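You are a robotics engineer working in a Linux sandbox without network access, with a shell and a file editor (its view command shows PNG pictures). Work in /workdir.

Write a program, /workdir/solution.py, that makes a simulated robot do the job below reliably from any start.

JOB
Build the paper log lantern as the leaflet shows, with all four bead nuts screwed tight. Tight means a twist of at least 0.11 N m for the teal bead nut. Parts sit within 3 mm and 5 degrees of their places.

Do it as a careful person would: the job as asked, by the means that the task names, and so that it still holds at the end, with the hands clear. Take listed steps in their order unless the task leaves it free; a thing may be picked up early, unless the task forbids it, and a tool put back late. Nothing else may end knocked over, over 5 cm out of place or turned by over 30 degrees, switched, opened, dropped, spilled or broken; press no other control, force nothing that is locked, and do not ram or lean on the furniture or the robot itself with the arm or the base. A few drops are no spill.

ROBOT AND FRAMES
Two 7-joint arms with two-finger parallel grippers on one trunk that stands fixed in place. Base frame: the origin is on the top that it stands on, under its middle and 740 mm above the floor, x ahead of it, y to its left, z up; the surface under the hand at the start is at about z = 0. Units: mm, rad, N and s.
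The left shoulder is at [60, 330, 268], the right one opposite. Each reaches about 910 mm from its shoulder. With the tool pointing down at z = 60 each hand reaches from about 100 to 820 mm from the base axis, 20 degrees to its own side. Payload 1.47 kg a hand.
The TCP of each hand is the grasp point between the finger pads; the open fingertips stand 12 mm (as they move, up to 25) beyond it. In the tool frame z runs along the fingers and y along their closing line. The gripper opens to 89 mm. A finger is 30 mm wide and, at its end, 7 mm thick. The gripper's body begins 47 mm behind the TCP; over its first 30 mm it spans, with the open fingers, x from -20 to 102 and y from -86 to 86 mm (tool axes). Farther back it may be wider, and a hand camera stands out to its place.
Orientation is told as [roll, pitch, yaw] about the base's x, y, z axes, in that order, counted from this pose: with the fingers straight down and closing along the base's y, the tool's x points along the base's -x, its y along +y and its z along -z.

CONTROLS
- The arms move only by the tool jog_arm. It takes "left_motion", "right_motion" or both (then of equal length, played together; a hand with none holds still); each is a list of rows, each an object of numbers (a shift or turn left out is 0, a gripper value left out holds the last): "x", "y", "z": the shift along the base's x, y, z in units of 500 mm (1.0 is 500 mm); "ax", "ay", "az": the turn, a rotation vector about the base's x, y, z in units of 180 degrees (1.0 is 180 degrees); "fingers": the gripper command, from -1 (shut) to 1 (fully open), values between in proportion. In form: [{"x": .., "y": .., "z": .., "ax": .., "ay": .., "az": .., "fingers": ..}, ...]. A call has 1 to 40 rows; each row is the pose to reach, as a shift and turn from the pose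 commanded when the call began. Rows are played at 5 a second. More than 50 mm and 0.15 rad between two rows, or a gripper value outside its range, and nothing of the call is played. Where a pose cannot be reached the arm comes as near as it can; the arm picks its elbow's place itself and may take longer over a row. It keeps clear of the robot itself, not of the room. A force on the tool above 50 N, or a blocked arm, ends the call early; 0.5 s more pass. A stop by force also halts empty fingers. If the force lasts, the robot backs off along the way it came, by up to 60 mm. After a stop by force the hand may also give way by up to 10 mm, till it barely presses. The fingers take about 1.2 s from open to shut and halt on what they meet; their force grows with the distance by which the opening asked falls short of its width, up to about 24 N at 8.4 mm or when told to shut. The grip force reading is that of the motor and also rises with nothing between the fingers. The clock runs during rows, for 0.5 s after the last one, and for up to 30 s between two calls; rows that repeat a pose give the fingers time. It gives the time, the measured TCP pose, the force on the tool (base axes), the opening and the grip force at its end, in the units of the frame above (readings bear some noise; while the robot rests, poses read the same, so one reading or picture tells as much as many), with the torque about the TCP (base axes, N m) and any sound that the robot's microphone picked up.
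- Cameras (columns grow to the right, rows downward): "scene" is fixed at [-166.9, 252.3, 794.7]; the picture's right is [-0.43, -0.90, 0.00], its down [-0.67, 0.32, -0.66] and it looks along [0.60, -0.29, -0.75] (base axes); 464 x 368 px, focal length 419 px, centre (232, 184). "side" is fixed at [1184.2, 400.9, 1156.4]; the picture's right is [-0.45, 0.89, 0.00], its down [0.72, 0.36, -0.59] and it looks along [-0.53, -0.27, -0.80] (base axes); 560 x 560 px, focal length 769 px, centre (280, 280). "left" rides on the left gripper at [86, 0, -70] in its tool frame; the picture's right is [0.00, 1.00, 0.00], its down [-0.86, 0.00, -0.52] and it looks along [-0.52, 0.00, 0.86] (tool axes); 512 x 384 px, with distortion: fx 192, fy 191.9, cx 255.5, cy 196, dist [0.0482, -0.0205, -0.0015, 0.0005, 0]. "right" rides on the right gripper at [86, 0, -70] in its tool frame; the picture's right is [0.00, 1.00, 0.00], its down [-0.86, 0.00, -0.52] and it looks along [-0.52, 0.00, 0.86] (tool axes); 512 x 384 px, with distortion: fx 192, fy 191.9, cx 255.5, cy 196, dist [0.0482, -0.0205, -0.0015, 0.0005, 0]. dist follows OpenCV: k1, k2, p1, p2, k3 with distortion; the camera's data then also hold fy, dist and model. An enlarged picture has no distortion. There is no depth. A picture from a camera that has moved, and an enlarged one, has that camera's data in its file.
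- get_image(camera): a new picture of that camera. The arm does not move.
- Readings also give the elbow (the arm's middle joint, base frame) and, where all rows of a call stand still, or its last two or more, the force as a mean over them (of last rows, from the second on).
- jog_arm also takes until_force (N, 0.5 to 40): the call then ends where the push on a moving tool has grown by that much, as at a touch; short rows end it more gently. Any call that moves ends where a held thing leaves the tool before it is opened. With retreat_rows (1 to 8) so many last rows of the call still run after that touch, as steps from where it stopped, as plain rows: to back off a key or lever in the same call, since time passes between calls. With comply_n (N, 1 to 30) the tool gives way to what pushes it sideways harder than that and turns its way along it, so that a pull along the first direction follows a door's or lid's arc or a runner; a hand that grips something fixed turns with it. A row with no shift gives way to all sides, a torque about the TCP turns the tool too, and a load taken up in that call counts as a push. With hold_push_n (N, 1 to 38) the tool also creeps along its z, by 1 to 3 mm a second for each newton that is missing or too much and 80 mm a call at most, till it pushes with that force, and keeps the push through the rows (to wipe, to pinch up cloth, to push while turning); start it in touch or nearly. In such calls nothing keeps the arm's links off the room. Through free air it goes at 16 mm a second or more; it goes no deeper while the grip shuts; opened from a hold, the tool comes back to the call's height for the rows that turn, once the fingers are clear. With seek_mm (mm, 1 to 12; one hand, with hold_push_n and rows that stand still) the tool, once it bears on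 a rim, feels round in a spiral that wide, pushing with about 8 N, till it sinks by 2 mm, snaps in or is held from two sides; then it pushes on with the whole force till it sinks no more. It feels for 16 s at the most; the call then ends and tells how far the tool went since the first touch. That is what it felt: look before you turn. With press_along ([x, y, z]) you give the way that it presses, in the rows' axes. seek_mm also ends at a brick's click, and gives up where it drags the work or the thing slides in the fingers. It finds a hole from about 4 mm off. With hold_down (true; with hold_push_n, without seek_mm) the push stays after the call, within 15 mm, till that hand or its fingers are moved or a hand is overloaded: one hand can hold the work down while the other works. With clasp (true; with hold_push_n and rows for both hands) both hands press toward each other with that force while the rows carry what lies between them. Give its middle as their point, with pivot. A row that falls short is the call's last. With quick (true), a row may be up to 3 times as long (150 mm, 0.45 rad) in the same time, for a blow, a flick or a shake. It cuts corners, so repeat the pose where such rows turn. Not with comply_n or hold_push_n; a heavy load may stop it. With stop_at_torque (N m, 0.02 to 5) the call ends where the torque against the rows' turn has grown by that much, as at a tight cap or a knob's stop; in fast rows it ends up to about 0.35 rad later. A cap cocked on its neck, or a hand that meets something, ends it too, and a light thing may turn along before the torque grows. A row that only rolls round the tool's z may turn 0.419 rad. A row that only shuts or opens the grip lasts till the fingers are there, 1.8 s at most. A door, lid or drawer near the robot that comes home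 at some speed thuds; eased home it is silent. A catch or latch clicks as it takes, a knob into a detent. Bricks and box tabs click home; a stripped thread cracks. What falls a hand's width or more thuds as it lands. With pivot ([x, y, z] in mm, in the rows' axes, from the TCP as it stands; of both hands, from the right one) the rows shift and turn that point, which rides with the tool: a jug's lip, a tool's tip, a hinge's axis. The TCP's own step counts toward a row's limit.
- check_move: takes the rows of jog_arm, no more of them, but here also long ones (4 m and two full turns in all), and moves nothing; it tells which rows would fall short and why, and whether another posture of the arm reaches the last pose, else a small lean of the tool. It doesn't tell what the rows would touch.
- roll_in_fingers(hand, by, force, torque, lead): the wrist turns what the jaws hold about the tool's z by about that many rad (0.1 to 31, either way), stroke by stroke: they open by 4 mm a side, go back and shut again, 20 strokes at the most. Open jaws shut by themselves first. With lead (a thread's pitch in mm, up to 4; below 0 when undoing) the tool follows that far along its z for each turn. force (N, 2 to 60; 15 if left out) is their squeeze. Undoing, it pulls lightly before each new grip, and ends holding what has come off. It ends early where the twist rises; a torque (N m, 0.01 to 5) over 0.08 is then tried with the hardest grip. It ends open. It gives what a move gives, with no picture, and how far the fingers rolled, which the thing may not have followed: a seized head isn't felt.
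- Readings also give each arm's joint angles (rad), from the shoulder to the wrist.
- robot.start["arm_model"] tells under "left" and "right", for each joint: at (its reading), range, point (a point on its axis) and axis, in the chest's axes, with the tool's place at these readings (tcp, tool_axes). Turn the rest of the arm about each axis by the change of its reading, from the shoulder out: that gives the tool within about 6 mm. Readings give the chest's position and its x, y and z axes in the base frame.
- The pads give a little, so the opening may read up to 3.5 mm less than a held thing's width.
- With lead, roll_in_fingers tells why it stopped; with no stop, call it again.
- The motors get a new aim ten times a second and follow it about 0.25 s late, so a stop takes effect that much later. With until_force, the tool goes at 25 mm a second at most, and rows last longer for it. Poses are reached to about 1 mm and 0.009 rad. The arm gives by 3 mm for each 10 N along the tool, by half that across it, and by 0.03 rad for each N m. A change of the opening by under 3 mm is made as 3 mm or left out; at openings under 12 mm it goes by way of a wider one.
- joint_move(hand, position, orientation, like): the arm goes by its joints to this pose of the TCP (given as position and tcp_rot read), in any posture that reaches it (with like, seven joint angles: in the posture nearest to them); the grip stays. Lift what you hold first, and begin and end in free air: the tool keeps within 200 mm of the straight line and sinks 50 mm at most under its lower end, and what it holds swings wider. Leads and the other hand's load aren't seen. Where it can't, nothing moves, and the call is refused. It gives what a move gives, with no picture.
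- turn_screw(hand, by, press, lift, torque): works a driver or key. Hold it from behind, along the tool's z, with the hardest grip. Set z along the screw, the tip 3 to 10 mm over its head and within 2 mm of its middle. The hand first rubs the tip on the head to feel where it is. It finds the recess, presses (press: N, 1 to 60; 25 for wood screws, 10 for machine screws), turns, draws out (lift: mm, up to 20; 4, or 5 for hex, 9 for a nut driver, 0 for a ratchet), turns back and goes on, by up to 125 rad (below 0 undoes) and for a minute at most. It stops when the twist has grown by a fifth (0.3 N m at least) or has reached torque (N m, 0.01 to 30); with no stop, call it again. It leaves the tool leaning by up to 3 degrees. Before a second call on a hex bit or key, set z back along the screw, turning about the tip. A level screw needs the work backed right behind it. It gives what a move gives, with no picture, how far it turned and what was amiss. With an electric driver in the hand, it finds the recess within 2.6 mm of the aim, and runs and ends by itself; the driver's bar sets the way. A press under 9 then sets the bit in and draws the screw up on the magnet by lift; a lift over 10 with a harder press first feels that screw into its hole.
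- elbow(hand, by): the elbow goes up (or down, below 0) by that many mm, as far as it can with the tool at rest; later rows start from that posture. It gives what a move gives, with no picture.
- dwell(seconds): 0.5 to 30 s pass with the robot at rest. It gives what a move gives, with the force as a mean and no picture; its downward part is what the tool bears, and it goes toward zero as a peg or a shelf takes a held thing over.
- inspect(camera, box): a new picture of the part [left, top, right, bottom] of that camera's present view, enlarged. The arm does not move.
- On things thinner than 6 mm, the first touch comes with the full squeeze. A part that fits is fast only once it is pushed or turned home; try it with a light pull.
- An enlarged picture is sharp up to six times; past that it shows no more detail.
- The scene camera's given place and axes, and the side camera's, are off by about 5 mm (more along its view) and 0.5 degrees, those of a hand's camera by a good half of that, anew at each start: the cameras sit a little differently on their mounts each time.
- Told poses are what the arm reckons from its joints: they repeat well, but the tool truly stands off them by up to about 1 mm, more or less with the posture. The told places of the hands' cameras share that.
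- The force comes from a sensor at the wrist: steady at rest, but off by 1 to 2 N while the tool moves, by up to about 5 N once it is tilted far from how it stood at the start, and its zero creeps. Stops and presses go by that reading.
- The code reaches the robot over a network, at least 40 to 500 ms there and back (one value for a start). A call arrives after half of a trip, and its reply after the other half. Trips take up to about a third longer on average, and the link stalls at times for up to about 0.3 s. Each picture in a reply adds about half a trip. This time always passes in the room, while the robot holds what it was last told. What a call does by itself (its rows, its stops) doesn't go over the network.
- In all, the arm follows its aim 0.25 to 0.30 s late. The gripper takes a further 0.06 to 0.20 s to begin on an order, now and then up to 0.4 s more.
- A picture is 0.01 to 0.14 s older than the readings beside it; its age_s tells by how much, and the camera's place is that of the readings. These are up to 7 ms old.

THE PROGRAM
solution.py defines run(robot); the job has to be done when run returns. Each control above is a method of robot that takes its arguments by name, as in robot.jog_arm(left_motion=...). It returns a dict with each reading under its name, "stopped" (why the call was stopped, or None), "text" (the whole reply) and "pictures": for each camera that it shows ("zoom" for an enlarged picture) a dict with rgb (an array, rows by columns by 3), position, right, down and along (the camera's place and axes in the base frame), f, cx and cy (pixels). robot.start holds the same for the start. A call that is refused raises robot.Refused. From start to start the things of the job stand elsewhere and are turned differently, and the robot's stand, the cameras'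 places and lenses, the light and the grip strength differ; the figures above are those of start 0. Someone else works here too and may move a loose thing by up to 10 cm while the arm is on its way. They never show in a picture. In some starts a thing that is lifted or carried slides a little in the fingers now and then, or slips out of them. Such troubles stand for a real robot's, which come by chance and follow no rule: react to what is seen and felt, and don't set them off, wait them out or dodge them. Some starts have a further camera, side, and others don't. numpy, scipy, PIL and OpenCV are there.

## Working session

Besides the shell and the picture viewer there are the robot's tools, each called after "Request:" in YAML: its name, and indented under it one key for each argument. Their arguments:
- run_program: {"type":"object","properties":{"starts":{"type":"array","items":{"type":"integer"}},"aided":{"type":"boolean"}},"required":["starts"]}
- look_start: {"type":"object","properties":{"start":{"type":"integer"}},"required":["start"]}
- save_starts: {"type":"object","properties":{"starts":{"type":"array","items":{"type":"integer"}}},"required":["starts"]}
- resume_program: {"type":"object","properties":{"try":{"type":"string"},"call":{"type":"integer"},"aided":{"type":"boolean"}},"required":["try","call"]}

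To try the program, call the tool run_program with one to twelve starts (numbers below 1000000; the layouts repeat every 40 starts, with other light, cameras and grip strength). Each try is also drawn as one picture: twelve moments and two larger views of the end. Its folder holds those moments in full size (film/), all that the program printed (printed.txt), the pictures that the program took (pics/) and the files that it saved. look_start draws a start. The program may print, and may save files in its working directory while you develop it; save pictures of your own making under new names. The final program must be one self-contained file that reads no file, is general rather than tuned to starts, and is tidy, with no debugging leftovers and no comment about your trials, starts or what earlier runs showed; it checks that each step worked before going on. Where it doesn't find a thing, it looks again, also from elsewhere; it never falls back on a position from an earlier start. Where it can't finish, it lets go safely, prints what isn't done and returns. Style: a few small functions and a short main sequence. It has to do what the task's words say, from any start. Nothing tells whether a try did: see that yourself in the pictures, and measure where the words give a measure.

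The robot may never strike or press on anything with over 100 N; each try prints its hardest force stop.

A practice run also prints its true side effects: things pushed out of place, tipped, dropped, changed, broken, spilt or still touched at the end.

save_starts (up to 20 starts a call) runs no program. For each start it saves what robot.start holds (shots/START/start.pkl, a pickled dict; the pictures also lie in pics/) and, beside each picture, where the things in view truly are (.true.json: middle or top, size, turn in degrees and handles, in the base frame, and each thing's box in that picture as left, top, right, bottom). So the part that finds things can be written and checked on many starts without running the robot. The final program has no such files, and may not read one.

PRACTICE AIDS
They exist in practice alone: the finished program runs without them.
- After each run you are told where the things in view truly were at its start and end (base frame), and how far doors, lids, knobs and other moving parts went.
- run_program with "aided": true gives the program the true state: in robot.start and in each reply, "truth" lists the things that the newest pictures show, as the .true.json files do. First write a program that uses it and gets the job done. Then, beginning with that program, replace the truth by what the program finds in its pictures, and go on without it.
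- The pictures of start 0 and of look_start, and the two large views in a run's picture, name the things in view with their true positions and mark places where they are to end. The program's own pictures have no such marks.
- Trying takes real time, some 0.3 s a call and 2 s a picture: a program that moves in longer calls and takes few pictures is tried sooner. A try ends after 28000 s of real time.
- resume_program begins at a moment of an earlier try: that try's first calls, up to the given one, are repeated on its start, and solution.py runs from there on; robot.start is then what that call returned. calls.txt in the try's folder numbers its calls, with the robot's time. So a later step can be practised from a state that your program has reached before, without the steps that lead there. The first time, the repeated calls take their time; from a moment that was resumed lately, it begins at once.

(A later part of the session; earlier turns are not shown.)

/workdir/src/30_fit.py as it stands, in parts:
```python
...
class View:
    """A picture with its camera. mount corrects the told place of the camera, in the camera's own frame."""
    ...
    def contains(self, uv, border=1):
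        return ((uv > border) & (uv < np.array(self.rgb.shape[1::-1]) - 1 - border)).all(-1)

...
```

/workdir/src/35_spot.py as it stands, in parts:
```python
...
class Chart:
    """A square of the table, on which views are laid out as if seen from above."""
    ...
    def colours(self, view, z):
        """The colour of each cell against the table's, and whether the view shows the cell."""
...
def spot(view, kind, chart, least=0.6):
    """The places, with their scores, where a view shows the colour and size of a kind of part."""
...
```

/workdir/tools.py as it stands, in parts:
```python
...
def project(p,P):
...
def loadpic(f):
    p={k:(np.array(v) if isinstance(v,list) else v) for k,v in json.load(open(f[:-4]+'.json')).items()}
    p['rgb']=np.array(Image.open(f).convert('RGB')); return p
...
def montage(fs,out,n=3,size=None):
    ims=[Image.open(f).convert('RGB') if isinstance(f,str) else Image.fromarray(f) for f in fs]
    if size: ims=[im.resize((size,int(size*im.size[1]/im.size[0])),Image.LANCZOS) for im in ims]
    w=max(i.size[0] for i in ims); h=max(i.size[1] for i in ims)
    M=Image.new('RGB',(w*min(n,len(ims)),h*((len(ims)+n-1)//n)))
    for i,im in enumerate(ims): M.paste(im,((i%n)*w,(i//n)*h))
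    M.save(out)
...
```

```bash
cd /workdir && cat src/50_arm.py src/60_plan.py
```

```text
# ---------------------------------------------------------------- driving an arm

UNKNOWN = np.eye(4)


class Trouble(Exception):
    """A step went otherwise than planned."""


class Arm:
    def __init__(self, robot, name, readings):
        self.robot, self.name, self.readings = robot, name, readings
        self.chain = Chain(readings["arm_model"][name], np.array(readings["chest position"]))
        self.column = post(self.chain.shoulder * (1, 1, 0) + (0, 0, 15), self.chain.shoulder, 58)
        self.lens = View(readings["pictures"][name])
        self.camera_in_tool = inv(self.tool) @ self.lens.told
        self.mount = UNKNOWN        # correction to the told place of the camera
        self.aim = self.tool        # the pose last commanded
        self.held = None            # the part in the fingers, in the tool's frame
        self.resting = self.q       # the posture in which the arm waits

    def reading(self, key):
        return np.array(self.readings[self.name + "_" + key])

    @property
    def tool(self):
        turn = Rotation.from_euler("xyz", self.reading("tcp_rot")).as_rotvec()
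        return pose(self.reading("position"), turn) @ DOWN

    @property
    def q(self):
        return self.reading("joint angles")

    @property
    def spin(self):
        """The last joint's angle, counted about the tool's z."""
        return self.q[6] * self.chain.signs[6]

    @property
    def opening(self):
        return float(self.reading("grip_width"))

    def balls(self, q):
        return np.vstack([self.column, arm_balls(self.chain, q[None])[0],
                          carried(self.chain.tool(q[None])[0], hand_balls(self.opening))])

    def is_at(self, goal, distance, angle):
        shift, turn = difference(self.tool, goal)
        return np.linalg.norm(shift) < distance and np.linalg.norm(turn) < angle

    def call(self, control, goal, **arguments):
        """Run a control that is to end at the goal. Tells whether it did."""
        try:
            reply = getattr(self.robot, control)(**arguments)
        except self.robot.Refused as refusal:
            raise Trouble(f"{control} was refused: {refusal}")
        self.readings.update(reply)
        TRACE(self, control, arguments, reply)
        there = not reply["stopped"] and self.is_at(goal, 4, 0.04)
        self.aim = goal if there else self.tool
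        return there

    def play(self, shift, turn, count, rest=0, fingers=None, **options):
        """Make a shift and a turn in so many rows, and stay for some more."""
        whole, count = np.r_[shift / 500, turn / np.pi], min(int(count) + 1, 40 - rest)
        rows = [dict(zip(("x", "y", "z", "ax", "ay", "az"), (whole * min(k / count, 1)).tolist()))
                for k in range(1, count + rest + 1)]
        if fingers is not None:
            rows[0]["fingers"] = float(np.clip(fingers / 44.35 - 1, -1, 1))
        goal = pose(self.aim[:3, 3] + shift, turn)
        goal[:3, :3] = goal[:3, :3] @ self.aim[:3, :3]
        return self.call("jog_arm", goal, **{self.name + "_motion": rows}, **options)

    def jog(self, goal, step=25.0, **options):
        """Go straight to a pose, step mm a row."""
        shift, turn = difference(self.aim, goal)
        return self.play(shift, turn, max(np.linalg.norm(shift) / step, np.linalg.norm(turn) / 0.13), **options)

    def roll(self, angle, step=0.4, **options):
        """Turn about the tool's z, step rad a row."""
        return self.play(np.zeros(3), self.aim[:3, 2] * angle, abs(angle) / step, **options)

    def move(self, goal, step=25.0, **options):
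        if not self.jog(goal, step, **options):
            raise Trouble(f"the hand did not get to its place ({self.readings['stopped']})")

    def fingers(self, opening):
        self.jog(self.aim, rest=1, fingers=opening)

    def swing_to(self, q):
        """Go by the joints to a posture."""
        goal = self.chain.tool(q[None])[0]
        angles = Rotation.from_matrix((goal @ DOWN)[:3, :3]).as_euler("xyz")
        if not self.call("joint_move", goal, hand=self.name, position=goal[:3, 3].tolist(),
                         orientation=angles.tolist(), like=q.tolist()):
            raise Trouble(f"the arm did not get to its place ({self.readings['stopped']})")

    def in_own_view(self):
        """The parts of the hand that its camera sees."""
        return [apply(self.tool, block(*spans)) for spans in finger_boxes(self.opening) + [PALM]]

    def look(self, points):
        """A picture from the hand's camera, enlarged round the points."""
        uv = self.lens.project(points, self.tool @ self.camera_in_tool)
        low, high = np.clip(uv.min(0) - 14, 0, (420, 310)), np.minimum(uv.max(0) + 14, (511, 383))
        box = np.r_[low, np.maximum(high, low + 30)].round().tolist()
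        view = View(self.robot.inspect(camera=self.name, box=box)["pictures"]["zoom"], self.mount)
        view.hiding = self.in_own_view()
        return view


# ---------------------------------------------------------------- what is known, and planning

GRIPS = {       # width, height of the fingertips and of the touch over the part's foot, room on each side when open
    "light": (38, 6.5, 11, 6), "shade": (54, 28, 45, 7), "gold": (18, 1.5, 8, 5), "brown": (18, 1.5, 8, 5),
    "frame": (11, 40, 52, 8), "nut": (25, 3, 8, 5), "base": (5, 48, 68, 8)}
OBLONG = ("gold", "brown", "frame", "base")
HIGH = 150.0    # how far the hand backs off from a grip before it travels
TILTS = (0.0, 0.15, 0.3, 0.42, 0.54, 0.66, 0.78)


class Part:
    def __init__(self, kind, T):
        self.kind, self.T = kind, T
        self.trust, self.sharpness = 0.0, 0.0       # how sure it is that the part is there, and just where
        self.pieces = SOLIDS[kind] + MARKS[kind]    # what gives its edges in a picture

    @property
    def clouds(self):
        return [apply(self.T, piece) for piece in SOLIDS[self.kind]]


def open_width(kind):
    return GRIPS[kind][0] + 2 * GRIPS[kind][3]


def part_balls(kind):
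    clouds = [np.stack([piece.min(0), piece.max(0)], 1) for piece in SOLIDS[kind]]
    return np.vstack([fill(spans, np.clip(np.ptp(spans, axis=1).min() / 2, 6, 13)) for spans in clouds])


def grasps(kind, tilts):
    """Poses of the tool, in the part's frame, that grip a part."""
    width, floor, touch, _ = GRIPS[kind]
    half, poses = open_width(kind) / 2 + 7, []
    for tilt in tilts:
        for heading in np.arange(24 if tilt else 1 if kind in OBLONG else 12) * np.pi / 12:
            lean = np.array([np.cos(heading), np.sin(heading), 0])
            z = lean * np.sin(tilt) - (0, 0, np.cos(tilt))
            y = np.cross(z, (1, 0, 0) if kind in OBLONG else lean)
            if abs(y[2]) > {"frame": 1, "base": 0.01}.get(kind, 0.42):
                continue
            for y in (y / np.linalg.norm(y), -y / np.linalg.norm(y)):
                G = np.eye(4)
                G[:3, :3] = np.c_[np.cross(y, z), y, z]
                height = floor - apply(G, block((-16, 16), (-half, half), [tip_depth(width)]))[:, 2].min()
                pad = G[:3, 0] * np.clip(-25 * G[2, 0], -8, 8)
                pad += z * (touch - height - pad[2]) / z[2]
                poses.append(shifted(G, -pad[0], -pad[1], height))
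    return np.array(poses)


def backed(T, distance):
    return T @ pose((0, 0, -distance))


class Bench:
    """The two arms and what is known of the things round them."""

    def __init__(self, robot):
        self.robot, self.readings = robot, dict(robot.start)
        self.arms = [Arm(robot, name, self.readings) for name in ("left", "right")]
        self.cameras = list(robot.start["pictures"])
        self.leaflet, self.base = None, None
        self.loose = []     # parts on the table
        self.built = []     # parts on the base, in its frame

    def other(self, arm):
        return self.arms[arm is self.arms[0]]

    def trusted(self):
        return [part for part in self.loose if part.trust > 0.6]

    def lantern(self):
        return [self.base] + [Part(part.kind, self.base.T @ part.T) for part in self.built] if self.base else []

    def parts(self, but=None):
        return [part for part in self.loose + self.lantern() if part is not but]

    def obstacles(self, but=None):
        return MAST + room_bulk(self.leaflet) + [b for part in self.parts(but) for b in bulk(part.kind, part.T)]

    def gaps(self, arm, q, hand, obstacles, other=None):
        """For each posture, the gap from the hand to the obstacles; the arm and the robot itself count as nearer."""
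        hands, arms = carried(arm.chain.tool(q), hand), arm_balls(arm.chain, q)
        other = self.other(arm).balls(self.other(arm).resting if other is None else other)
        coarse = hands[:, hand[:, 3] > 6]
        return np.min([clearance(hands, obstacles), clearance(arms[:, 3:], obstacles) - 10,
                       ball_clearance(coarse, np.vstack([other, arm.column])) - 12, ball_clearance(arms, other) - 15], 0)

    def choose(self, arm, goals, hand, obstacles, bonus=0.0, rise=HIGH):
        """Of the goals for the tool, the one that is best reached along the tool's z.
        Gives its score, its index and the posture at the start of that way; None if there is none."""
        backs = np.array([0, 0.07, 0.16, 0.3, 0.5, 0.75, 1]) * rise
        ways = np.stack([backed(goals, back) for back in backs], 1)
        low, found = arm.chain.postures(goals, 0.0)
        index = np.flatnonzero(found & (np.abs(low[:, 6]) < 2.85))
        if not len(index):
            return None
        q, found = arm.chain.postures(ways[index].reshape(-1, 4, 4), 0.0)
        gaps = np.where(found, self.gaps(arm, q, hand, obstacles), -99).reshape(len(index), -1).min(1)
        q = q.reshape(len(index), -1, 7)
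        gaps[np.abs(np.diff(q, axis=1)).max((1, 2)) > 0.8] = -99
        room = arm.chain.room(low[index])
        scores = np.minimum(gaps, 6) + 0.1 * np.minimum(gaps, 20) + 8 * np.minimum(room, 0.5) - \
            0.2 * np.abs(q[:, -1, 6] - arm.q[6]) + np.broadcast_to(bonus, len(goals))[index]
        best = np.where(gaps > 1, scores, -np.inf).argmax()
        return (scores[best], index[best], q[best, -1]) if gaps[best] > 1 else None

    def plan_grip(self, arm, part, tilts):
        """The best grasp of a part: its score, the tool's pose in the part's frame and the posture to start from."""
        candidates = grasps(part.kind, tilts)
        if len(tilts) > 1 and part.kind in ("gold", "brown"):
            candidates = np.vstack([shifted(candidates, x) for x in (0, -42, 42)])
        obstacles = self.obstacles(part)
        if part.kind == "base":
            candidates = np.vstack([flat(x, y, 0, np.arctan2(x, -y)) @ candidates for x, y in CORNERS])
            obstacles += bulk("base", part.T)
        leans = np.arccos(-candidates[:, 2, 2].clip(-1, 1)) + 10 * candidates[:, 2, 1] ** 2 + np.abs(candidates[:, 0, 3]) / 200
        found = self.choose(arm, part.T @ candidates, hand_balls(open_width(part.kind)), obstacles, -10 * leans)
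        return found and (found[0], candidates[found[1]], found[2])

    def rest_posture(self, arm):
        """A posture that is clear of the room and far from the work."""
        q = np.array([arm.chain.raised(heading, 0.0, reach) for heading in np.arange(-2.0, 2.1, 0.1)
                      for reach in (220, 300)])
        balls = np.concatenate([arm_balls(arm.chain, q)[:, 3:], carried(arm.chain.tool(q), HAND_BALLS)], 1)
        work = apply(self.leaflet, np.array([[0, -250, 0]]))[0]
        busy = post(self.other(arm).chain.shoulder + (0, 0, 150), work + (0, 0, 400), 100)
        scores = 5 * np.minimum(clearance(balls, MAST + room_bulk(self.leaflet)), 50) + ball_clearance(balls, busy)
        return q[(scores + 0.5 * np.linalg.norm(arm.chain.tool(q)[:, :2, 3] - work[:2], axis=1)).argmax()]

    def rest(self, arm):
        if np.abs(arm.resting - arm.q)[:6].max() > 0.1:
            self.travel(arm, arm.resting)

    def travel(self, arm, q):
        """Go to a posture by a clear way, over higher postures if need be."""
        hand, obstacles = hand_balls(arm.opening), self.obstacles()
        if arm.held:
            hand = np.vstack([hand, carried(arm.held.T, part_balls(arm.held.kind))])

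        def gap(*route):
            way = np.vstack([np.linspace(a, b, 16) for a, b in zip(route, route[1:])])
            return self.gaps(arm, way, hand, obstacles, self.other(arm).q).min()

        routes = [[q]]
        for reach in (380, 260):
            first, last = (arm.chain.raised(end[0], end[6], reach) for end in (arm.q, q))
            routes += [[first, q], [last, q], [first, last, q], [first, np.r_[last[:6], first[6]], last, q]]
        enough = min(12, gap(arm.q, arm.q) - 2, gap(q, q) - 2)
        route = next((route for route in routes if gap(arm.q, *route) > enough), None)
        if route is None:
            raise Trouble("there is no clear way for the arm")
        for goal in route:
            for between in np.linspace(arm.q, goal, int(abs(goal[0] - arm.q[0]) / 1.1) + 2)[1:]:
                arm.swing_to(between)
```

```bash
cd /workdir && cat src/70_look.py src/80_work.py trace.py build.sh tr.sh
```

```text
# ---------------------------------------------------------------- looking

COUNTS = {"base": 1, "frame": 1, "shade": 1, "gold": 4, "brown": 4, "light": 1, "nut": 4}
NAMES = {"base": "base", "frame": "top frame", "shade": "shade", "gold": "gold log", "brown": "brown log",
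         "light": "tea light", "nut": "bead nut"}
BALL = 1.1 * lathe([(0, -1), (0.7, -0.7), (1, 0), (0.7, 0.7), (0, 1)], n=8)


def wide_view(bench, camera, picture=None):
    """A whole picture, with what the robot and the leaflet hide in it marked."""
    view = View(picture or bench.robot.get_image(camera=camera)["pictures"][camera])
    balls = [MAST_BALLS]
    for arm in bench.arms:
        if arm.name == camera:
            view.mount, view.hiding = arm.mount, arm.in_own_view()
        balls.append(arm.balls(arm.q)[:len(arm.column) + 14 if arm.name == camera else None])
    view.hiding += [ball[:3] + BALL * ball[3] for ball in np.vstack(balls)
                    if (ball[:3] - view.camera[:3, 3]) @ view.camera[:3, 2] > 1.3 * ball[3]]
    return view


def covers(part, T, margin):
    """Whether a place lies on a part's footprint."""
    return (np.abs((inv(part.T) @ T)[:2, 3]) < np.array(FOOTPRINTS[part.kind][1:3]) + margin).all()


def note(bench, view, chart, weight):
    """Bring the loose parts up to date with a view. Sightings raise the trust in a part, misses lower it."""
    view.hiding.append(apply(bench.leaflet, np.vstack([block((-228, 228), (-14, 200), [0]),
                                                       block((-228, 228), (125, 160), [285])])))
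    if bench.base:
        view.hiding.append(np.vstack([cloud for part in bench.lantern() for cloud in part.clouds]))
    for kind in COUNTS:
        unseen = [part for part in bench.loose if part.kind == kind]
        for T, score in spot(view, kind, chart):
            x, y = (inv(bench.leaflet) @ T)[:2, 3]
            plates = [part for part in bench.loose if part.kind in ("base", "frame") and part.kind != kind]
            if abs(x) > 600 or not -640 < y < 120 or any(covers(part, T, 8) for part in plates if part.trust > 0.2):
                continue
            part = min(unseen, key=lambda part: apart(part.T, T), default=None)
            if part and apart(part.T, T) < 26:
                unseen.remove(part)
            else:
                part = Part(kind, T)
                bench.loose.append(part)
            if weight * score > part.sharpness or apart(part.T, T) > 8 / weight ** 2:
                part.T, part.sharpness = T, weight * score
            part.trust = min(1.0, part.trust + weight * (score - 0.45) * 2)
        for part in unseen:
            cloud = part.clouds[0][::3]
            uv = view.project(cloud)
            others = [cloud for other in bench.loose if other is not part and other.trust > 0.2 for cloud in other.clouds]
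            if chart.holds(cloud) and view.contains(uv, 6).all() and \
                    view.sample(view.cover(view.hiding + others), uv[None]).max() < cloud[:, 2].max() + 5:
                part.trust -= weight * 1.2
    bench.loose = [part for part in bench.loose if part.trust > 0]


def missing(bench):
    """The kinds of which fewer parts are known than there must be."""
    return [kind for kind, count in COUNTS.items()
            if sum(part.kind == kind for part in bench.lantern() + bench.trusted()) < count]


def outlooks(bench):
    """Arms and postures from which a hand's camera sees much of the table."""
    for x, y, spin in ((-150, -280, 2.4), (150, -280, 0), (350, -150, -2.4), (-350, -150, 0),
                       (300, -450, 1.2), (-300, -450, -1.2)):
        for arm in bench.arms:
            towards = apply(bench.leaflet, np.array([[x, y, 0]]))[0] - arm.chain.shoulder
            heading = np.arctan2(towards[1], towards[0])
            yield arm, arm.chain.raised(heading, spin, np.clip(np.hypot(*towards[:2]), 280, 520))


def survey(bench):
    """Look over the table, from more and more places, till every part is known."""
    chart = Chart(apply(bench.leaflet, np.array([[0, -260, 0]]))[0], 600, 4)
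    for arm in bench.arms:
        bench.rest(arm)
    for camera in bench.cameras:
        note(bench, wide_view(bench, camera), chart, 0.5)
    for arm, q in outlooks(bench):
        if not missing(bench):
            return
        try:
            bench.travel(arm, q)
        except Trouble:
            continue
        note(bench, wide_view(bench, arm.name), chart, 0.7)


def glance(bench, arm, part):
    """Look at the table round a part. Gives the part as it lies now, even if it was moved."""
    old = part.T
    note(bench, wide_view(bench, arm.name), Chart(old[:2, 3], 210, 3), 1.0)
    near = [other for other in bench.trusted() if other.kind == part.kind and apart(other.T, old) < 150]
    if not near:
        raise Trouble(f"the {NAMES[part.kind]} is gone from its place")
    return min(near, key=lambda other: apart(other.T, old))


def close_view(bench, arm, part):
    view = arm.look(np.vstack(part.clouds))
    view.hiding += Part(arm.held.kind, arm.tool @ arm.held.T).clouds if arm.held else []
    view.others = [cloud for other in bench.parts(part) if apart(other.T, part.T) < 250 for cloud in other.clouds]
    return view


def locate(view, part, reach=7.0):
    """Where a view shows a part that lies flat, and the share of its outline that fits."""
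    oblong = part.kind in OBLONG
    start = search_edges(view, part.pieces, part.T, reach, reach / 70 * oblong)
    T, share = fit([view], part.pieces, [start], LYING if oblong else ROUND)
    SHOW("locate", view, part, T, share)
    return flat(T[0, 3], T[1, 3], part.T[2, 3], yaw_of(T)), share


def measure(bench, arm, part):
    """Fit the place of a part on the table in an enlarged picture."""
    T, share = locate(close_view(bench, arm, part), part)
    if share < 0.5:
        raise Trouble(f"the {NAMES[part.kind]} is not where it was seen")
    part.T, part.sharpness = T, 2.0


def find_base(bench):
    """Look for the base, with what is built on it, round its last place."""
    old, chart = bench.base.T, Chart(bench.base.T[:2, 3], 240, 3)
    found = [(score, T) for camera in bench.cameras for T, score in spot(wide_view(bench, camera), "lantern", chart)
             if not any(covers(part, T, 0) for part in bench.trusted() if part.kind == "frame")]
    if found:
        T = max(found, key=lambda hit: hit[0])[1]
        bench.base.T = T @ flat(0, 0, 0, np.round(yaw_of(inv(T) @ old) / (np.pi / 2)) * np.pi / 2)


def measure_base(bench, arm):
    """Fit the place of the base in an enlarged picture, and give that picture."""
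    view = close_view(bench, arm, bench.base)
    for reach in (4.0, 14.0):
        T, share = locate(view, bench.base, reach)
        if share > 0.55:
            bench.base.T = T
            return view
    raise Trouble("the base is not where it was seen")


def along_grain(view, T):
    """The base's pose, turned so that its x runs along the grain of its wood."""
    xy = Chart((0, 0), 58, 1).xy
    uv = view.project(apply(T, np.dstack([xy, np.full(xy.shape[:2], PLATE)])))
    grey = cv2.GaussianBlur(np.log(view.sample(view.rgb, uv).sum(2) + 20.0), (0, 0), 1.5)
    wood = view.contains(uv) & (view.sample(view.cover(view.hiding + view.others), uv) <= -99)
    across, along = (np.median(np.abs(slope[wood])) for slope in np.gradient(grey))
    LOG_("   grain", across / along)
    return T if across > along else T @ flat(0, 0, 0, np.pi / 2)


def measure_held(arm):
    """Fit the place of a held part in the tool's frame."""
    held = arm.held
    part = Part(held.kind, arm.tool @ held.T)
    view = arm.look(np.vstack(part.clouds))
    start = search_edges(view, part.pieces, part.T, 4.0, 0)
    T, share = fit([view], part.pieces, [start], (5, 2, 2, 0.03, 0.06, 0.03 if held.kind in OBLONG else 1e-4))
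    SHOW("held", view, part, T, share)
    if share < 0.55 or tilt_of(T) > 0.06:
        raise Trouble(f"the {NAMES[held.kind]} has shifted in the fingers")
    held.T = inv(arm.tool) @ (T if held.kind in OBLONG else flat(*T[:3, 3], yaw_of(T)))


def calibrate(bench, arm):
    """Find how the hand's camera sits, from pictures of a large part taken at several turns of the wrist."""
    bench.rest(bench.other(arm))
    for part in [bench.base] + [part for part in bench.trusted() if part.kind == "frame"]:
        goals = np.array([part.T @ flat(0, 0, 165, yaw) @ DOWN for yaw in np.arange(24) * np.pi / 12])
        q, found = arm.chain.postures(goals, 0.0)
        q = q[found & (bench.gaps(arm, q, hand_balls(88), bench.obstacles()) > 12) & (np.abs(q[:, 6]) < 2.7)]
        if len(q) > 8 and np.ptp(q[:, 6]) > 2.8:
            break
    else:
        return
    views, starts = [], []
    for posture in q[q[:, 6].argsort()][np.linspace(0, len(q) - 1, 3).astype(int)]:
        bench.travel(arm, posture)
        views.append(close_view(bench, arm, part))
        part.T = locate(views[-1], part, 12.0)[0]
        starts.append(part.T)
    T, share = fit(views, part.pieces, starts, LYING, MOUNT, (4, 4, 3, 2, 1.5, 1.2))
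    LOG_("calibration", arm.name, part.kind, share, views[0].mount[:3, 3].round(2), np.degrees(Rotation.from_matrix(views[0].mount[:3, :3]).as_rotvec()).round(2))
    if share > 0.5:
        arm.mount, part.T = views[0].mount, flat(T[0, 3], T[1, 3], 0, yaw_of(T))


# ---------------------------------------------------------------- handling parts

STEPS = [Part("light", flat(0, 0, PLATE)), Part("shade", flat(0, 0, PLATE))] + \
        [Part(("gold", "brown")[layer % 2], flat(0, 0, PLATE + layer * LOG, layer % 2 * np.pi / 2) @ flat(0, side))
         for layer in range(4) for side in (PITCH, -PITCH)] + \
        [Part("frame", flat(0, 0, PLATE + 4 * LOG))] + \
        [Part("nut", flat(x, y, PLATE + 4 * LOG + FRAME)) for x, y in CORNERS]
SHADE_TOP = PLATE + 60
THREAD = 90.0   # the height of a nut's foot as its thread begins
UPRIGHT = (0.0,)


def grips(arm, kind):
    return -3 < arm.opening - GRIPS[kind][0] < 2.5 and arm.reading("finger_force") > 4


def check_grip(arm):
    if not grips(arm, arm.held.kind):
        raise Trouble(f"the {NAMES[arm.held.kind]} is not in the fingers")


def pick(bench, arm, part, tilts):
    """Take a part from the table."""
    bench.rest(bench.other(arm))
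    arm.fingers(open_width(part.kind))
    for looks in range(4):
        plan = bench.plan_grip(arm, part, tilts)
        if not plan:
            raise Trouble(f"the {NAMES[part.kind]} is out of this hand's reach")
        if looks and np.abs(plan[2] - arm.q).max() < 0.15:
            break
        bench.travel(arm, plan[2])
        part = glance(bench, arm, part)
    G = plan[1]
    arm.move(backed(part.T @ G, 70))
    measure(bench, arm, part)
    arm.move(backed(part.T @ G, 40))
    arm.move(part.T @ G, 4.0, until_force=5)
    arm.fingers(GRIPS[part.kind][0] - (4 if part.kind == "shade" else 10))
    if not grips(arm, part.kind):
        arm.fingers(open_width(part.kind))
        raise Trouble(f"the fingers did not shut on the {NAMES[part.kind]}")
    bench.loose.remove(part)
    arm.held = Part(part.kind, inv(G) if part.kind in OBLONG else inv(G) @ flat(0, 0, 0, yaw_of(G)))
    arm.move(backed(arm.aim, HIGH), 15.0)
    check_grip(arm)


def free_places(bench, kind, arms):
    """Clear places on the table that suit the reach of these arms, the best first."""
    places = apply(bench.leaflet, block(np.arange(-450, 451, 20), np.arange(-540, -70, 20), [0]))
    size = np.hypot(*FOOTPRINTS[kind][1:3])
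    others = [b for part in bench.parts() for b in bulk(part.kind, part.T)]
    room = np.min([clearance(np.c_[places[:, :2], np.full((len(places), 2), (z, size))][:, None], others + MAST)
                   for z in (8, 90)], 0)
    strain = sum(np.maximum(0, np.abs(np.linalg.norm(places[:, :2] - arm.chain.shoulder[:2], axis=1) - 470) - 120)
                 for arm in arms)
    scores = np.where(room > (-25 if kind in OBLONG else 10), np.minimum(room, 30) - 0.2 * strain, -np.inf)
    return [places[k] for k in np.argsort(-scores)[:40] if scores[k] > -np.inf]


def set_down(bench, arm, takers):
    """Put the held part on a clear place from which one of the takers can lift it with an upright hand."""
    kind, hand = arm.held.kind, hand_balls(open_width(arm.held.kind))
    load = np.vstack([hand, carried(arm.held.T, part_balls(kind) + (0, 0, 12, 10))])
    for taker in takers:
        for x, y, _ in free_places(bench, kind, bench.arms if kind == "base" else {arm, taker}):
            places = np.array([flat(x, y, 0, yaw) for yaw in np.arange(12) * np.pi / 6])
            plan = bench.choose(arm, places @ inv(arm.held.T), load, bench.obstacles())
            part = plan and Part(kind, places[plan[1]])
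            if plan and (not cramped(bench, part) if kind == "base" else bench.plan_grip(taker, part, UPRIGHT)):
                bench.travel(arm, plan[2])
                check_grip(arm)
                goal = part.T @ inv(arm.held.T)
                arm.move(backed(goal, 25))
                arm.jog(goal, 2.5, until_force=3)
                arm.fingers(open_width(kind))
                arm.held, part.trust = None, 1.0
                bench.loose.append(part)
                arm.move(backed(arm.aim, HIGH), 15.0)
                return
    raise Trouble(f"there is no place to put the {NAMES[kind]} down")


def cramped(bench, base):
    """Whether the base is too near a shoulder for that arm to work on it, or for the other to get past."""
    return min(np.linalg.norm(base.T[:2, 3] - arm.chain.shoulder[:2]) for arm in bench.arms) < 260


def heights(step):
    """How high a part's foot is where it can first touch the lantern, and where it is let go.
    Logs slide the last of the way, since the fingers don't fit between them and the shade."""
    seat = step.T[2, 3]
    return {"light": (PLATE + 4, seat), "shade": (PLATE + 35, seat), "frame": (ROD_TOP, seat),
            "nut": (ROD_TOP, THREAD)}.get(step.kind, (ROD_TOP, SHADE_TOP + 1))


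def plan_stroke(bench, arm, step):
    """The postures, in the order of tightening, of the widest clear turn of the hand round a nut."""
    q, found = arm.chain.postures(np.array([bench.base.T @ step.T @ flat(0, 0, 30, yaw) @ DOWN for yaw in (0, 3)]), 0.0)
    q = np.c_[np.tile(q[found.argmax(), :6], (25, 1)), np.linspace(-2.4, 2.4, 25) * arm.chain.signs[6]]
    clear = found.any() & (bench.gaps(arm, q, HAND_BALLS, bench.obstacles()) > 2)
    runs = [np.append(clear[k:], False).argmin() for k in range(len(q))]
    return q[np.argmax(runs):][:max(runs)]


def plan_place(bench, arm, step, held):
    """The best way to bring a held part to its place: score, the part's pose on the base, the posture to start from."""
    yaws = np.arange(0, 6.2, np.pi if step.kind in OBLONG else np.pi / 12)
    if step.kind == "nut":
        stroke = plan_stroke(bench, arm, step)
        if len(stroke) < 9:
            return None
        yaws = [yaw_of(inv(bench.base.T) @ tool @ held) for tool in arm.chain.tool(stroke[:-5][:8])]
    places = np.array([shifted(step.T, z=heights(step)[1] - step.T[2, 3]) @ flat(0, 0, 0, yaw) for yaw in yaws])
    found = bench.choose(arm, bench.base.T @ places @ inv(held), hand_balls(GRIPS[step.kind][0] + 8), bench.obstacles(),
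                         rise=max(40, HIGH - 25 - places[0, 2, 3]))
    return found and (found[0], places[found[1]], found[2])


def fetch(bench, step):
    """Get a part for a step into a hand that can fit it; one that lies awkwardly is first put down elsewhere."""
    builders = [arm for arm in bench.arms if plan_place(bench, arm, step, inv(grasps(step.kind, UPRIGHT)[0]))]
    if not builders:
        raise Trouble("no hand reaches the base")
    for arms, tilts in ((builders, UPRIGHT), (bench.arms, TILTS), (builders, UPRIGHT)):
        plans = [(plan[0] + 2 * (np.abs(arm.q - arm.resting)[:6].max() > 0.1) + (arm in builders), arm, part)
                 for part in bench.trusted() if part.kind == step.kind
                 for arm in arms for plan in [bench.plan_grip(arm, part, tilts)] if plan]
        if plans:
            _, arm, part = max(plans, key=lambda plan: plan[0])
            LOG_("FETCH", step.kind, arm.name, part.T[:2, 3], len(tilts))
            pick(bench, arm, part, tilts)
            if tilts is UPRIGHT:
                return arm
            set_down(bench, arm, sorted(builders, key=lambda builder: builder is not arm))
    raise Trouble(f"no hand reaches a {NAMES[step.kind]}")


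# ---------------------------------------------------------------- building

def insert(bench, arm, step):
    """Bring the held part down into its seat or onto its rods, feeling whether it goes in."""
    plan = plan_place(bench, arm, step, arm.held.T)
    if not plan:
        raise Trouble("the base is out of reach")
    bench.travel(arm, plan[2])
    entry, release = heights(step)

    def goal(x, y, z):
        return bench.base.T @ flat(x, y, z, yaw_of(plan[1])) @ inv(arm.held.T)

    for nudge in ((0, 0), (0, 0), (1, 1), (-1, -1), (1, -1), (-1, 1)):
        check_grip(arm)
        if step.kind in ("gold", "brown"):
            arm.move(goal(0, 0, ROD_TOP + 30))
        measure_base(bench, arm)
        measure_held(arm)
        x, y = step.T[:2, 3] + nudge
        arm.move(goal(x, y, ROD_TOP + 8))
        arm.move(goal(x, y, entry + 4))
        arm.jog(goal(x, y, release - 0.5), 1.2, until_force=3)
        check_grip(arm)
        short = (arm.tool @ arm.held.T)[2, 3] - release
        LOG_("   seat", step.kind, round(short, 2))
        if short < 1.8:
            measure_held(arm)
            return
        arm.move(shifted(arm.aim, z=ROD_TOP + 30 - release - short), 8.0)
    raise Trouble(f"the {NAMES[step.kind]} does not go in")


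def screw(bench, arm, step):
    """Run the nut down its rod, stroke by stroke, and tighten it. The fingertips stay well over the frame."""
    first, last = plan_stroke(bench, arm, step)[[0, -1], 6] * arm.chain.signs[6]
    axis = np.r_[(arm.tool @ arm.held.T)[:2, 3], step.T[2, 3] + 5 + tip_depth(GRIPS["nut"][0])]
    arm.roll(1.0)
    turned, seated = 1.0, False
    for _ in range(int(60 / (last - first)) + 3):
        arm.fingers(GRIPS["nut"][0] + 8)
        arm.held = None
        arm.move(flat(*axis, yaw_of(arm.aim @ DOWN)) @ DOWN)
        arm.roll(first - arm.spin)
        arm.fingers(0)
        if not grips(arm, "nut"):
            break
        arm.jog(shifted(arm.aim, z=-2.5 if seated else -1))
        if seated and tighten(arm):
            return
        start = arm.spin
        if not seated:
            arm.roll(last - start, stop_at_torque=0.08)
        turned += arm.spin - start
        seated = not seated and bool(arm.readings["stopped"]) and turned > 25
        LOG_("   turned", turned, seated)
    raise Trouble("the bead nut does not come tight")


def tighten(arm):
    """Turn a seated nut on in short steps till the twist is well over the one asked for."""
    twists = [0.0]
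    while len(twists) < 9 and np.mean(twists[-2:]) < 0.19:
        arm.roll(0.12, 0.05)
        twists.append(arm.reading("moment")[2])
    LOG_("   twists", np.round(twists, 2).tolist())
    return np.mean(twists[-2:]) >= 0.19 or np.mean(twists[-4:]) >= 0.14


def let_go(arm, kind):
    arm.fingers(GRIPS[kind][0] + 8)
    arm.held = None
    arm.move(shifted(arm.aim, z=195 - arm.aim[2, 3]), 10.0)


def confirm(bench, arm, step):
    """See that a part that was let go sits in its place."""
    bench.built.append(step)
    if step.kind == "frame":
        bench.base.pieces = bench.base.pieces + [apply(step.T, piece) for piece in step.pieces]
    if step.kind in ("gold", "brown"):
        arm.move(shifted(arm.aim, *(bench.base.T[:2, 3] - arm.aim[:2, 3])))
    view = measure_base(bench, arm)
    if step.kind == "light":
        bench.base.T = along_grain(view, bench.base.T)
    part = bench.lantern()[-1]
    T, share = locate(view, part, 2.0)
    LOG_("   CONFIRM", step.kind, round(share, 2), round(apart(T, part.T), 1))


def move_base(bench):
    """Carry the base, by a rod, to a place with more room round it."""
    bench.loose.append(bench.base)
    plans = [(plan[0], arm) for arm in bench.arms for plan in [bench.plan_grip(arm, bench.base, TILTS)] if plan]
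    part, bench.base = bench.base, None
    if plans:
        arm = max(plans, key=lambda plan: plan[0])[1]
        pick(bench, arm, part, TILTS)
        set_down(bench, arm, [arm])


def find_parts(bench):
    """Make sure that every part is known, and that the base has room round it."""
    if missing(bench):
        survey(bench)
    if not bench.base:
        bases = [part for part in bench.trusted() if part.kind == "base"]
        if not bases:
            raise Trouble("the base is nowhere to be seen")
        bench.base = max(bases, key=lambda part: part.trust)
        bench.loose = [part for part in bench.loose if part.kind != "base"]


def recover(bench):
    """After a trouble: lift the hands, put down what they still hold and see where the base is."""
    for arm in bench.arms:
        if arm.held and not grips(arm, arm.held.kind):
            arm.held = None
        if not arm.held and arm.reading("finger_force") > 4:
            arm.fingers(arm.opening + 8)
        if arm.aim[2, 3] < 170:
            arm.jog(backed(arm.aim, 185 - arm.aim[2, 3]), 10.0)
        if arm.held:
            set_down(bench, arm, [arm, bench.other(arm)])
    if bench.base:
        find_base(bench)


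def prepare(bench, _):
    find_parts(bench)
    for arm in bench.arms:
        if arm.mount is UNKNOWN:
            calibrate(bench, arm)
    if cramped(bench, bench.base):
        move_base(bench)
        find_parts(bench)


def add_part(bench, step):
    find_parts(bench)
    arm = fetch(bench, step)
    insert(bench, arm, step)
    if step.kind == "nut":
        screw(bench, arm, step)
    let_go(arm, step.kind)
    confirm(bench, arm, step)


def attempt(bench, task, step=None):
    for tries in range(6):
        try:
            if tries:
                recover(bench)
            return task(bench, step) or True
        except Trouble as trouble:
            print("trouble:", trouble)
            LOG_("TROUBLE", trouble)
    return False


def find_room(bench):
    views = [wide_view(bench, camera, picture) for camera, picture in bench.robot.start["pictures"].items()]
    bench.leaflet, score = spot_leaflet(views, Chart((350, 0), 700, 8))
    chart = Chart(apply(bench.leaflet, np.array([[0, -260, 0]]))[0], 600, 4)
    for view in views:
        note(bench, view, chart, 0.5)
    for arm in bench.arms:
        arm.resting = bench.rest_posture(arm)
    survey(bench)


def run(robot):
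    bench = Bench(robot)
    find_room(bench)
    if attempt(bench, prepare):
        all(attempt(bench, add_part, step) for step in STEPS)
    for arm in bench.arms:
        bench.rest(arm)
    left = [NAMES[step.kind] for step in STEPS[len(bench.built):]]
    print("not done: " + ", ".join(left) if left else "the lantern is built")


import os
def LOG_(*a):
    with open("trace.txt", "a") as f:
        print(*a, file=f)


def TRACE(arm, control, arguments, reply):
    n = arm.name
    rows = arguments.get(n + "_motion")
    what = f"{len(rows)} rows to {np.round([rows[-1].get(k, 0) * 500 for k in 'xyz'], 1)} f={rows[-1].get('fingers')}" if rows else ""
    opts = {k: v for k, v in arguments.items() if not k.endswith("_motion") and k not in ("hand", "like", "position", "orientation")}
    extra = {k: v for k, v in reply.items() if not k.startswith(("left_", "right_", "chest", "time_s", "stopped", "text", "pict", "truth", "left joints", "right joints"))}
    LOG_(f"  [{reply.get('time_s')}] {n[0]} {control} {what} {opts or ''} -> {reply.get('stopped') or ''} p={reply.get(n + '_position')} r={reply.get(n + '_tcp_rot')} F={reply.get(n + '_contact_force')} M={reply.get(n + '_moment')} w={reply.get(n + '_grip_width')}/{reply.get(n + '_finger_force')} {extra or ''}")


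SHOWN = [0]
def SHOW(tag, view, part, T, share):
    SHOWN[0] += 1
    d = inv(part.T) @ T
    LOG_(f"  #{SHOWN[0]} {tag} {part.kind} share={share:.2f} at {T[:3, 3].round(1)} yaw={np.degrees(yaw_of(T)):.1f} moved {d[:3, 3].round(2)} {np.degrees(Rotation.from_matrix(d[:3, :3]).as_rotvec()).round(1)}")
    im = view.rgb.copy()
    for u in edge_profiles(view, part.pieces, T, 1.)[2]:
        cv2.circle(im, tuple(int(v) for v in u.round()), 1, (255, 0, 255), -1)
    os.makedirs("fits", exist_ok=True)
    cv2.imwrite(f"fits/{SHOWN[0]:03d}_{tag}_{part.kind}.jpg", im[..., ::-1])
#!/bin/bash
# development build: sources + tracing + an optional experiment that overrides run
cd /workdir; cat src/*.py trace.py $1 > solution.py; python -m py_compile solution.py
#!/bin/bash
# compact view of a trace without the motion lines
grep -v "^  \[" runs/$1/trace.txt | sed 's/ moved \[/ d[/; s/share=//; s/ locate / L /; s/ held / H /' | cut -c1-150
```

```bash
cd /workdir && cat tools.py dbg.py dettest2.py plantest.py exp_res.py; ls runs/021_start0/pics | head -50; ls shots/0 shots/0/pics
```

```text
import pickle, json, glob, numpy as np
def load(i):
    s=pickle.load(open(f'/workdir/shots/{i}/start.pkl','rb'))
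    th={}
    for f in glob.glob(f'/workdir/shots/{i}/pics/*.true.json'):
        for t in json.load(open(f))['things']:
            th[(t['name'],tuple(t['centre']))]=t
    return s,list(th.values())
import cv2
def project(p,P):
    P=np.asarray(P,float); d=P-p['position']
    x=d@p['right']; y=d@p['down']; z=d@p['along']
    z=np.where(z>1,z,np.nan)
    x=x/z;y=y/z
    if 'dist' in p:
        k1,k2,p1,p2,k3=p['dist']; r2=x*x+y*y
        k=1+k1*r2+k2*r2*r2+k3*r2**3
        k=np.where(r2<3.2,k,np.nan)
        x,y=x*k+2*p1*x*y+p2*(r2+2*x*x), y*k+p1*(r2+2*y*y)+2*p2*x*y
    return np.stack([p['f']*x+p['cx'],p.get('fy',p['f'])*y+p['cy']],-1)
def topdown(p,z=0,x0=-200,x1=1000,y0=-750,y1=750,res=3):
    X,Y=np.meshgrid(np.arange(x1,x0,-res),np.arange(y1,y0,-res),indexing='ij')
    uv=project(p,np.stack([X,Y,0*X+z],-1)).astype(np.float32)
    uv=np.nan_to_num(uv,nan=-10)
    return cv2.remap(p['rgb'],uv[...,0]-.5,uv[...,1]-.5,cv2.INTER_LINEAR)
from PIL import Image
def loadpic(f):
    p={k:(np.array(v) if isinstance(v,list) else v) for k,v in json.load(open(f[:-4]+'.json')).items()}
    p['rgb']=np.array(Image.open(f).convert('RGB')); return p
def ray(p,uv):
    uv=np.asarray(uv,float)
    x=(uv[...,0]-p['cx'])/p['f']; y=(uv[...,1]-p['cy'])/p.get('fy',p['f'])
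    if 'dist' in p:
        q=cv2.undistortPoints(np.stack([x,y],-1).reshape(-1,1,2),np.eye(3),np.array(p['dist'],float)).reshape(uv.shape); x,y=q[...,0],q[...,1]
    return x[...,None]*p['right']+y[...,None]*p['down']+p['along']
def onplane(p,uv,z=0):
    d=ray(p,uv); return p['position']+d*((z-p['position'][2])/d[...,2])[...,None]
def montage(fs,out,n=3,size=None):
    ims=[Image.open(f).convert('RGB') if isinstance(f,str) else Image.fromarray(f) for f in fs]
    if size: ims=[im.resize((size,int(size*im.size[1]/im.size[0])),Image.LANCZOS) for im in ims]
    w=max(i.size[0] for i in ims); h=max(i.size[1] for i in ims)
    M=Image.new('RGB',(w*min(n,len(ims)),h*((len(ims)+n-1)//n)))
    for i,im in enumerate(ims): M.paste(im,((i%n)*w,(i//n)*h))
    M.save(out)
def grid_on(p,O,a,b,ra,rb,res=.25,step=10):
    A,B=np.meshgrid(np.arange(ra[0],ra[1],res),np.arange(rb[0],rb[1],res))
    uv=np.nan_to_num(project(p,O+A[...,None]*a+B[...,None]*b),nan=-9).astype(np.float32)
    im=cv2.remap(p['rgb'],uv[...,0]-.5,uv[...,1]-.5,cv2.INTER_LINEAR)
    im=(255*(im/255.)**.6).astype(np.uint8)
    for t in range(int(np.ceil(ra[0]/step))*step,ra[1],step):
        u=int((t-ra[0])/res); im[:,u]=im[:,u]*.6+np.array([100,0,0]); cv2.putText(im,str(t),(u+1,10),0,.3,(0,0,255))
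    for t in range(int(np.ceil(rb[0]/step))*step,rb[1],step):
        u=int((t-rb[0])/res); im[u]=im[u]*.6+np.array([100,0,0]); cv2.putText(im,str(t),(0,u-1),0,.3,(0,0,255))
    return im
KIND={"lantern base":"base","battery tea light":"light","red card shade":"shade","gold paper log":"gold","brown paper log":"brown","lantern top frame":"frame","teal bead nut":"nut"}
import glob,sys
def src(*names):
    g={}
    exec(compile(''.join(open(f).read() for f in sorted(glob.glob('/workdir/src/*.py')) if not names or f.split('/')[-1][:2] in names),'sol','exec'),g)
    return g
def draw(g,view,pieces,T,others=(),k=2,im=None):
    import cv2,numpy as np
    if im is None: im=cv2.resize(view.rgb,None,fx=k,fy=k,interpolation=cv2.INTER_CUBIC)
    pts,nr,uv,sc,st=g['edge_profiles'](view,pieces,T,others,1.)
    for u in uv: cv2.circle(im,tuple(int(v) for v in ((u+.5)*k-.5).round()),1,(255,0,255),-1)
    return im
from dettest import *
L=pickle.load(open('leaf.pkl','rb'))
good={k:[] for k in FOOTPRINTS}; bad={k:[] for k in FOOTPRINTS}; err={k:[] for k in FOOTPRINTS}
cams=('left','right','scene','side')
for i in range(int(sys.argv[1]),int(sys.argv[2])):
    s,th=load(i); t0=time.time(); vs=views_of(s); seen={j:'' for j in range(len(th))}; fp=[]
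    ch=Chart((400,0),560,4)
    for c,v in zip(cams,vs):
        v.hiding.append(apply(L[i],np.vstack([block((-228,228),(-14,200),[0]),block((-228,228),(130,160),[285])])))
        for k in FOOTPRINTS:
            for T,sc in spot(v,k,ch,0.45):
                d=[np.hypot(*(T[:2,3]-t['centre'][:2])) if KIND[t['name']]==k else 999 for t in th]
                j=int(np.argmin(d))
                if d[j]<28: seen[j]+=c[0] if c!='side' else 'S'; good[k].append(sc); err[k].append((d[j],c in('left','right')))
                else: bad[k].append(sc); fp.append((c,k,T[:2,3].round().tolist(),round(float(sc),2)))
    print(i,round(time.time()-t0,1),len(th),[(KIND[th[j]['name']],th[j]['centre'][:2],x) for j,x in seen.items() if len(x.replace('S',''))<2],'FP',[f for f in fp if f[3]>.6])
for k in good: 
    e=np.array(err[k])
    print(k,np.percentile(good[k],[5,25,50,75]).round(2),len(bad[k]),np.percentile(bad[k]+[0],[50,90,100]).round(2),np.percentile(e[e[:,1]>0,0],[50,95]).round(),np.percentile(e[e[:,1]==0,0],[50,95]).round())
from tools import *; from dbg import *
import time,sys
g=src(); globals().update(g)
L=pickle.load(open('leaf.pkl','rb'))
class Fake:
    def __init__(s,start): s.start=start
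def setq(b,arm,q):
    T=arm.chain.tool(q[None])[0]
    b.readings[arm.name+'_joint angles']=q; b.readings[arm.name+'_position']=T[:3,3]; b.readings[arm.name+'_tcp_rot']=Rotation.from_matrix((T@DOWN)[:3,:3]).as_euler('xyz')
def bench(i):
    s,th=load(i); b=Bench(Fake(s)); b.leaflet=L[i]
    for t in th:
        p=Part(KIND[t['name']],flat(*t['centre'][:2],0,np.radians(t['yaw'])))
        if p.kind=='base': b.base=p
        else: b.loose.append(p); p.trust=1
    for a in b.arms:
        a.resting=b.rest_posture(a); setq(b,a,a.resting)
    return b
if __name__=='__main__':
  for i in range(int(sys.argv[1]),int(sys.argv[2])):
    t0=time.time(); b=bench(i); out=[]
    for p in b.loose:
        up=[b.plan_grip(a,p,[0]) for a in b.arms]
        if any(up): continue
        tl=[b.plan_grip(a,p,TILTS) for a in b.arms]
        out.append((p.kind,p.T[:2,3].round().tolist(),[round(float(np.linalg.norm(p.T[:2,3]-a.chain.shoulder[:2]))) for a in b.arms],[t and (round(float(t[0])),round(np.degrees(tilt_of(t[1]))),round(np.degrees(t[1][2,1])),round(t[1][0,3])) for t in tl],'' if any(tl) else 'NONE!!!'))
    print(i,len(b.loose),[a.tool[:2,3].round().tolist() for a in b.arms],round(time.time()-t0),out,flush=True)
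import pickle
def resume(robot, start=12, state="/workdir/state12.pkl"):
    first = pickle.load(open(f"/workdir/shots/{start}/start.pkl", "rb"))
    now = dict(robot.start)
    robot.start = first
    bench = Bench(robot)
    bench.readings.update(now)
    leaflet, base, mounts, loose, name, held = pickle.load(open(state, "rb"))
    bench.leaflet, bench.base, bench.built = leaflet, Part("base", base), STEPS[:11]
    for a, m in zip(bench.arms, mounts):
        a.mount, a.aim = m, a.tool
        a.resting = bench.rest_posture(a)
    for k, T in loose:
        bench.loose.append(Part(k, T)); bench.loose[-1].trust = 1
    arm = bench.arms[name == "right"]
    arm.held = Part("nut", held)
    return bench, arm
def roll(arm, **k):
    arm.call("roll_in_fingers", arm.aim, hand=arm.name, **k)
    LOG_("      ", [l for l in arm.readings["text"].split("\n") if not l.startswith(("left", "right", "chest"))])
000_left.json
000_left.png
000_right.json
000_right.png
000_scene.json
000_scene.png
000_side.json
000_side.png
007_scene.json
007_scene.png
008_right.json
008_right.png
009_left.json
009_left.png
010_side.json
010_side.png
015_left.json
015_left.png
019_right.json
019_right.png
022_left.json
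022_left.png
025_right.json
025_right.png
028_left.json
028_left.png
032_left.json
032_left.png
035_right.json
035_right.png
038_left.json
038_left.png
041_right.json
041_right.png
045_right.json
045_right.png
050_scene.json
050_scene.png
051_right.json
051_right.png
052_left.json
052_left.png
054_side.json
054_side.png
058_left.json
058_left.png
062_right.json
062_right.png
065_left.json
065_left.png
shots/0:
pics
start.pkl

shots/0/pics:
000_left.json
000_left.png
000_left.true.json
000_right.json
000_right.png
000_right.true.json
000_scene.json
000_scene.png
000_scene.true.json
000_side.json
000_side.png
000_side.true.json
```

View /workdir/start0/pics/000_scene.png

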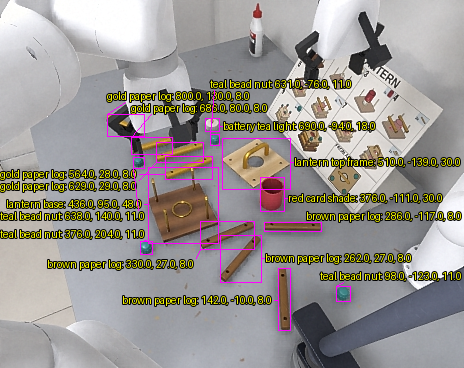

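```bash
cd /workdir && cat > lt1.py <<'EOF'
from tools import *; from dbg import *
g=src(); globals().update(g)
ims=[]
for run,P in (('021_start0',(690,-94)),('021_start4',(845,-92))):
  for f in sorted(glob.glob(f'runs/{run}/pics/*.png'))[:17]:
    p=loadpic(f)
    if 'zoom' in f: continue
    v=View(p); uv=v.project(np.array([[*P,10.]]))[0]
    if not v.contains(uv[None],12)[0]: continue
    ch=Chart(P,120,4)
    hits=spot(v,'light',ch,0.0)
    best=[(T[:2,3].round(),round(float(s),2)) for T,s in hits if np.hypot(*(T[:2,3]-P))<25]
    col,_=ch.colours(v,12)
    print(f.split('/')[-1],best,col[27:34,27:34].reshape(-1,3).mean(0).round(2),col[27:34,27:34].reshape(-1,3).std(0).round(2))
    u,w=uv.astype(int); im=np.pad(p['rgb'],((30,30),(30,30),(0,0)))[w:w+60,u:u+60]
    ims.append(cv2.resize(im,(180,180),interpolation=cv2.INTER_CUBIC))
montage(ims,'pics/m.png',7)
EOF
python lt1.py
```

```text
000_left.png [] [ 0.02  0.03 -0.89] [0.01 0.01 0.02]
000_right.png [(array([698., -86.]), 0.43)] [0.04 0.07 0.15] [0.02 0.03 0.15]
000_scene.png [(array([702., -94.]), 0.44)] [0.04 0.07 0.28] [0.03 0.05 0.19]
000_side.png [(array([ 682., -102.]), 0.66)] [0.05 0.1  0.2 ] [0.05 0.12 0.18]
007_scene.png [(array([702., -94.]), 0.44)] [0.04 0.07 0.25] [0.03 0.05 0.18]
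009_left.png [(array([ 694., -106.]), 0.16)] [0.04 0.07 0.25] [0.02 0.03 0.12]
010_side.png [(array([ 682., -102.]), 0.66)] [0.04 0.09 0.21] [0.05 0.11 0.18]
015_left.png [(array([ 690., -110.]), 0.36)] [0.03 0.07 0.21] [0.02 0.04 0.14]
019_right.png [(array([694., -90.]), 0.67)] [0.04 0.08 0.26] [0.03 0.06 0.08]
022_left.png [(array([690., -98.]), 0.26)] [0.06 0.11 0.27] [0.05 0.1  0.12]
025_right.png [(array([702., -94.]), 0.58)] [0.04 0.08 0.24] [0.04 0.08 0.18]
032_left.png [(array([686., -94.]), 0.43)] [0.06 0.12 0.28] [0.05 0.11 0.12]
035_right.png [(array([694., -94.]), 0.77)] [0.04 0.08 0.31] [0.04 0.07 0.09]
038_left.png [(array([ 690., -106.]), 0.31)] [0.03 0.07 0.29] [0.02 0.03 0.1 ]
000_left.png [] [0.02 0.02 0.03] [0.02 0.02 0.02]
000_right.png [(array([849., -92.]), 0.33)] [0.04 0.09 0.28] [0.04 0.08 0.09]
000_scene.png [(array([857., -96.]), 0.67)] [0.04 0.07 0.21] [0.05 0.1  0.19]
000_side.png [(array([829., -92.]), 0.65)] [0.02 0.05 0.06] [0.02 0.04 0.32]
008_scene.png [(array([857., -96.]), 0.67)] [0.04 0.07 0.22] [0.05 0.1  0.19]
010_left.png [] [ 0.01  0.02 -1.11] [0.02 0.02 0.1 ]
011_side.png [(array([829., -92.]), 0.65)] [0.02 0.05 0.04] [0.02 0.04 0.33]
016_left.png [(array([ 849., -104.]), 0.52)] [0.03 0.06 0.27] [0.02 0.02 0.09]
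020_right.png [(array([853., -96.]), 0.62)] [0.02 0.08 0.18] [0.04 0.12 0.05]
039_left.png [(array([ 861., -108.]), 0.28)] [0.03 0.06 0.21] [0.01 0.02 0.09]
```

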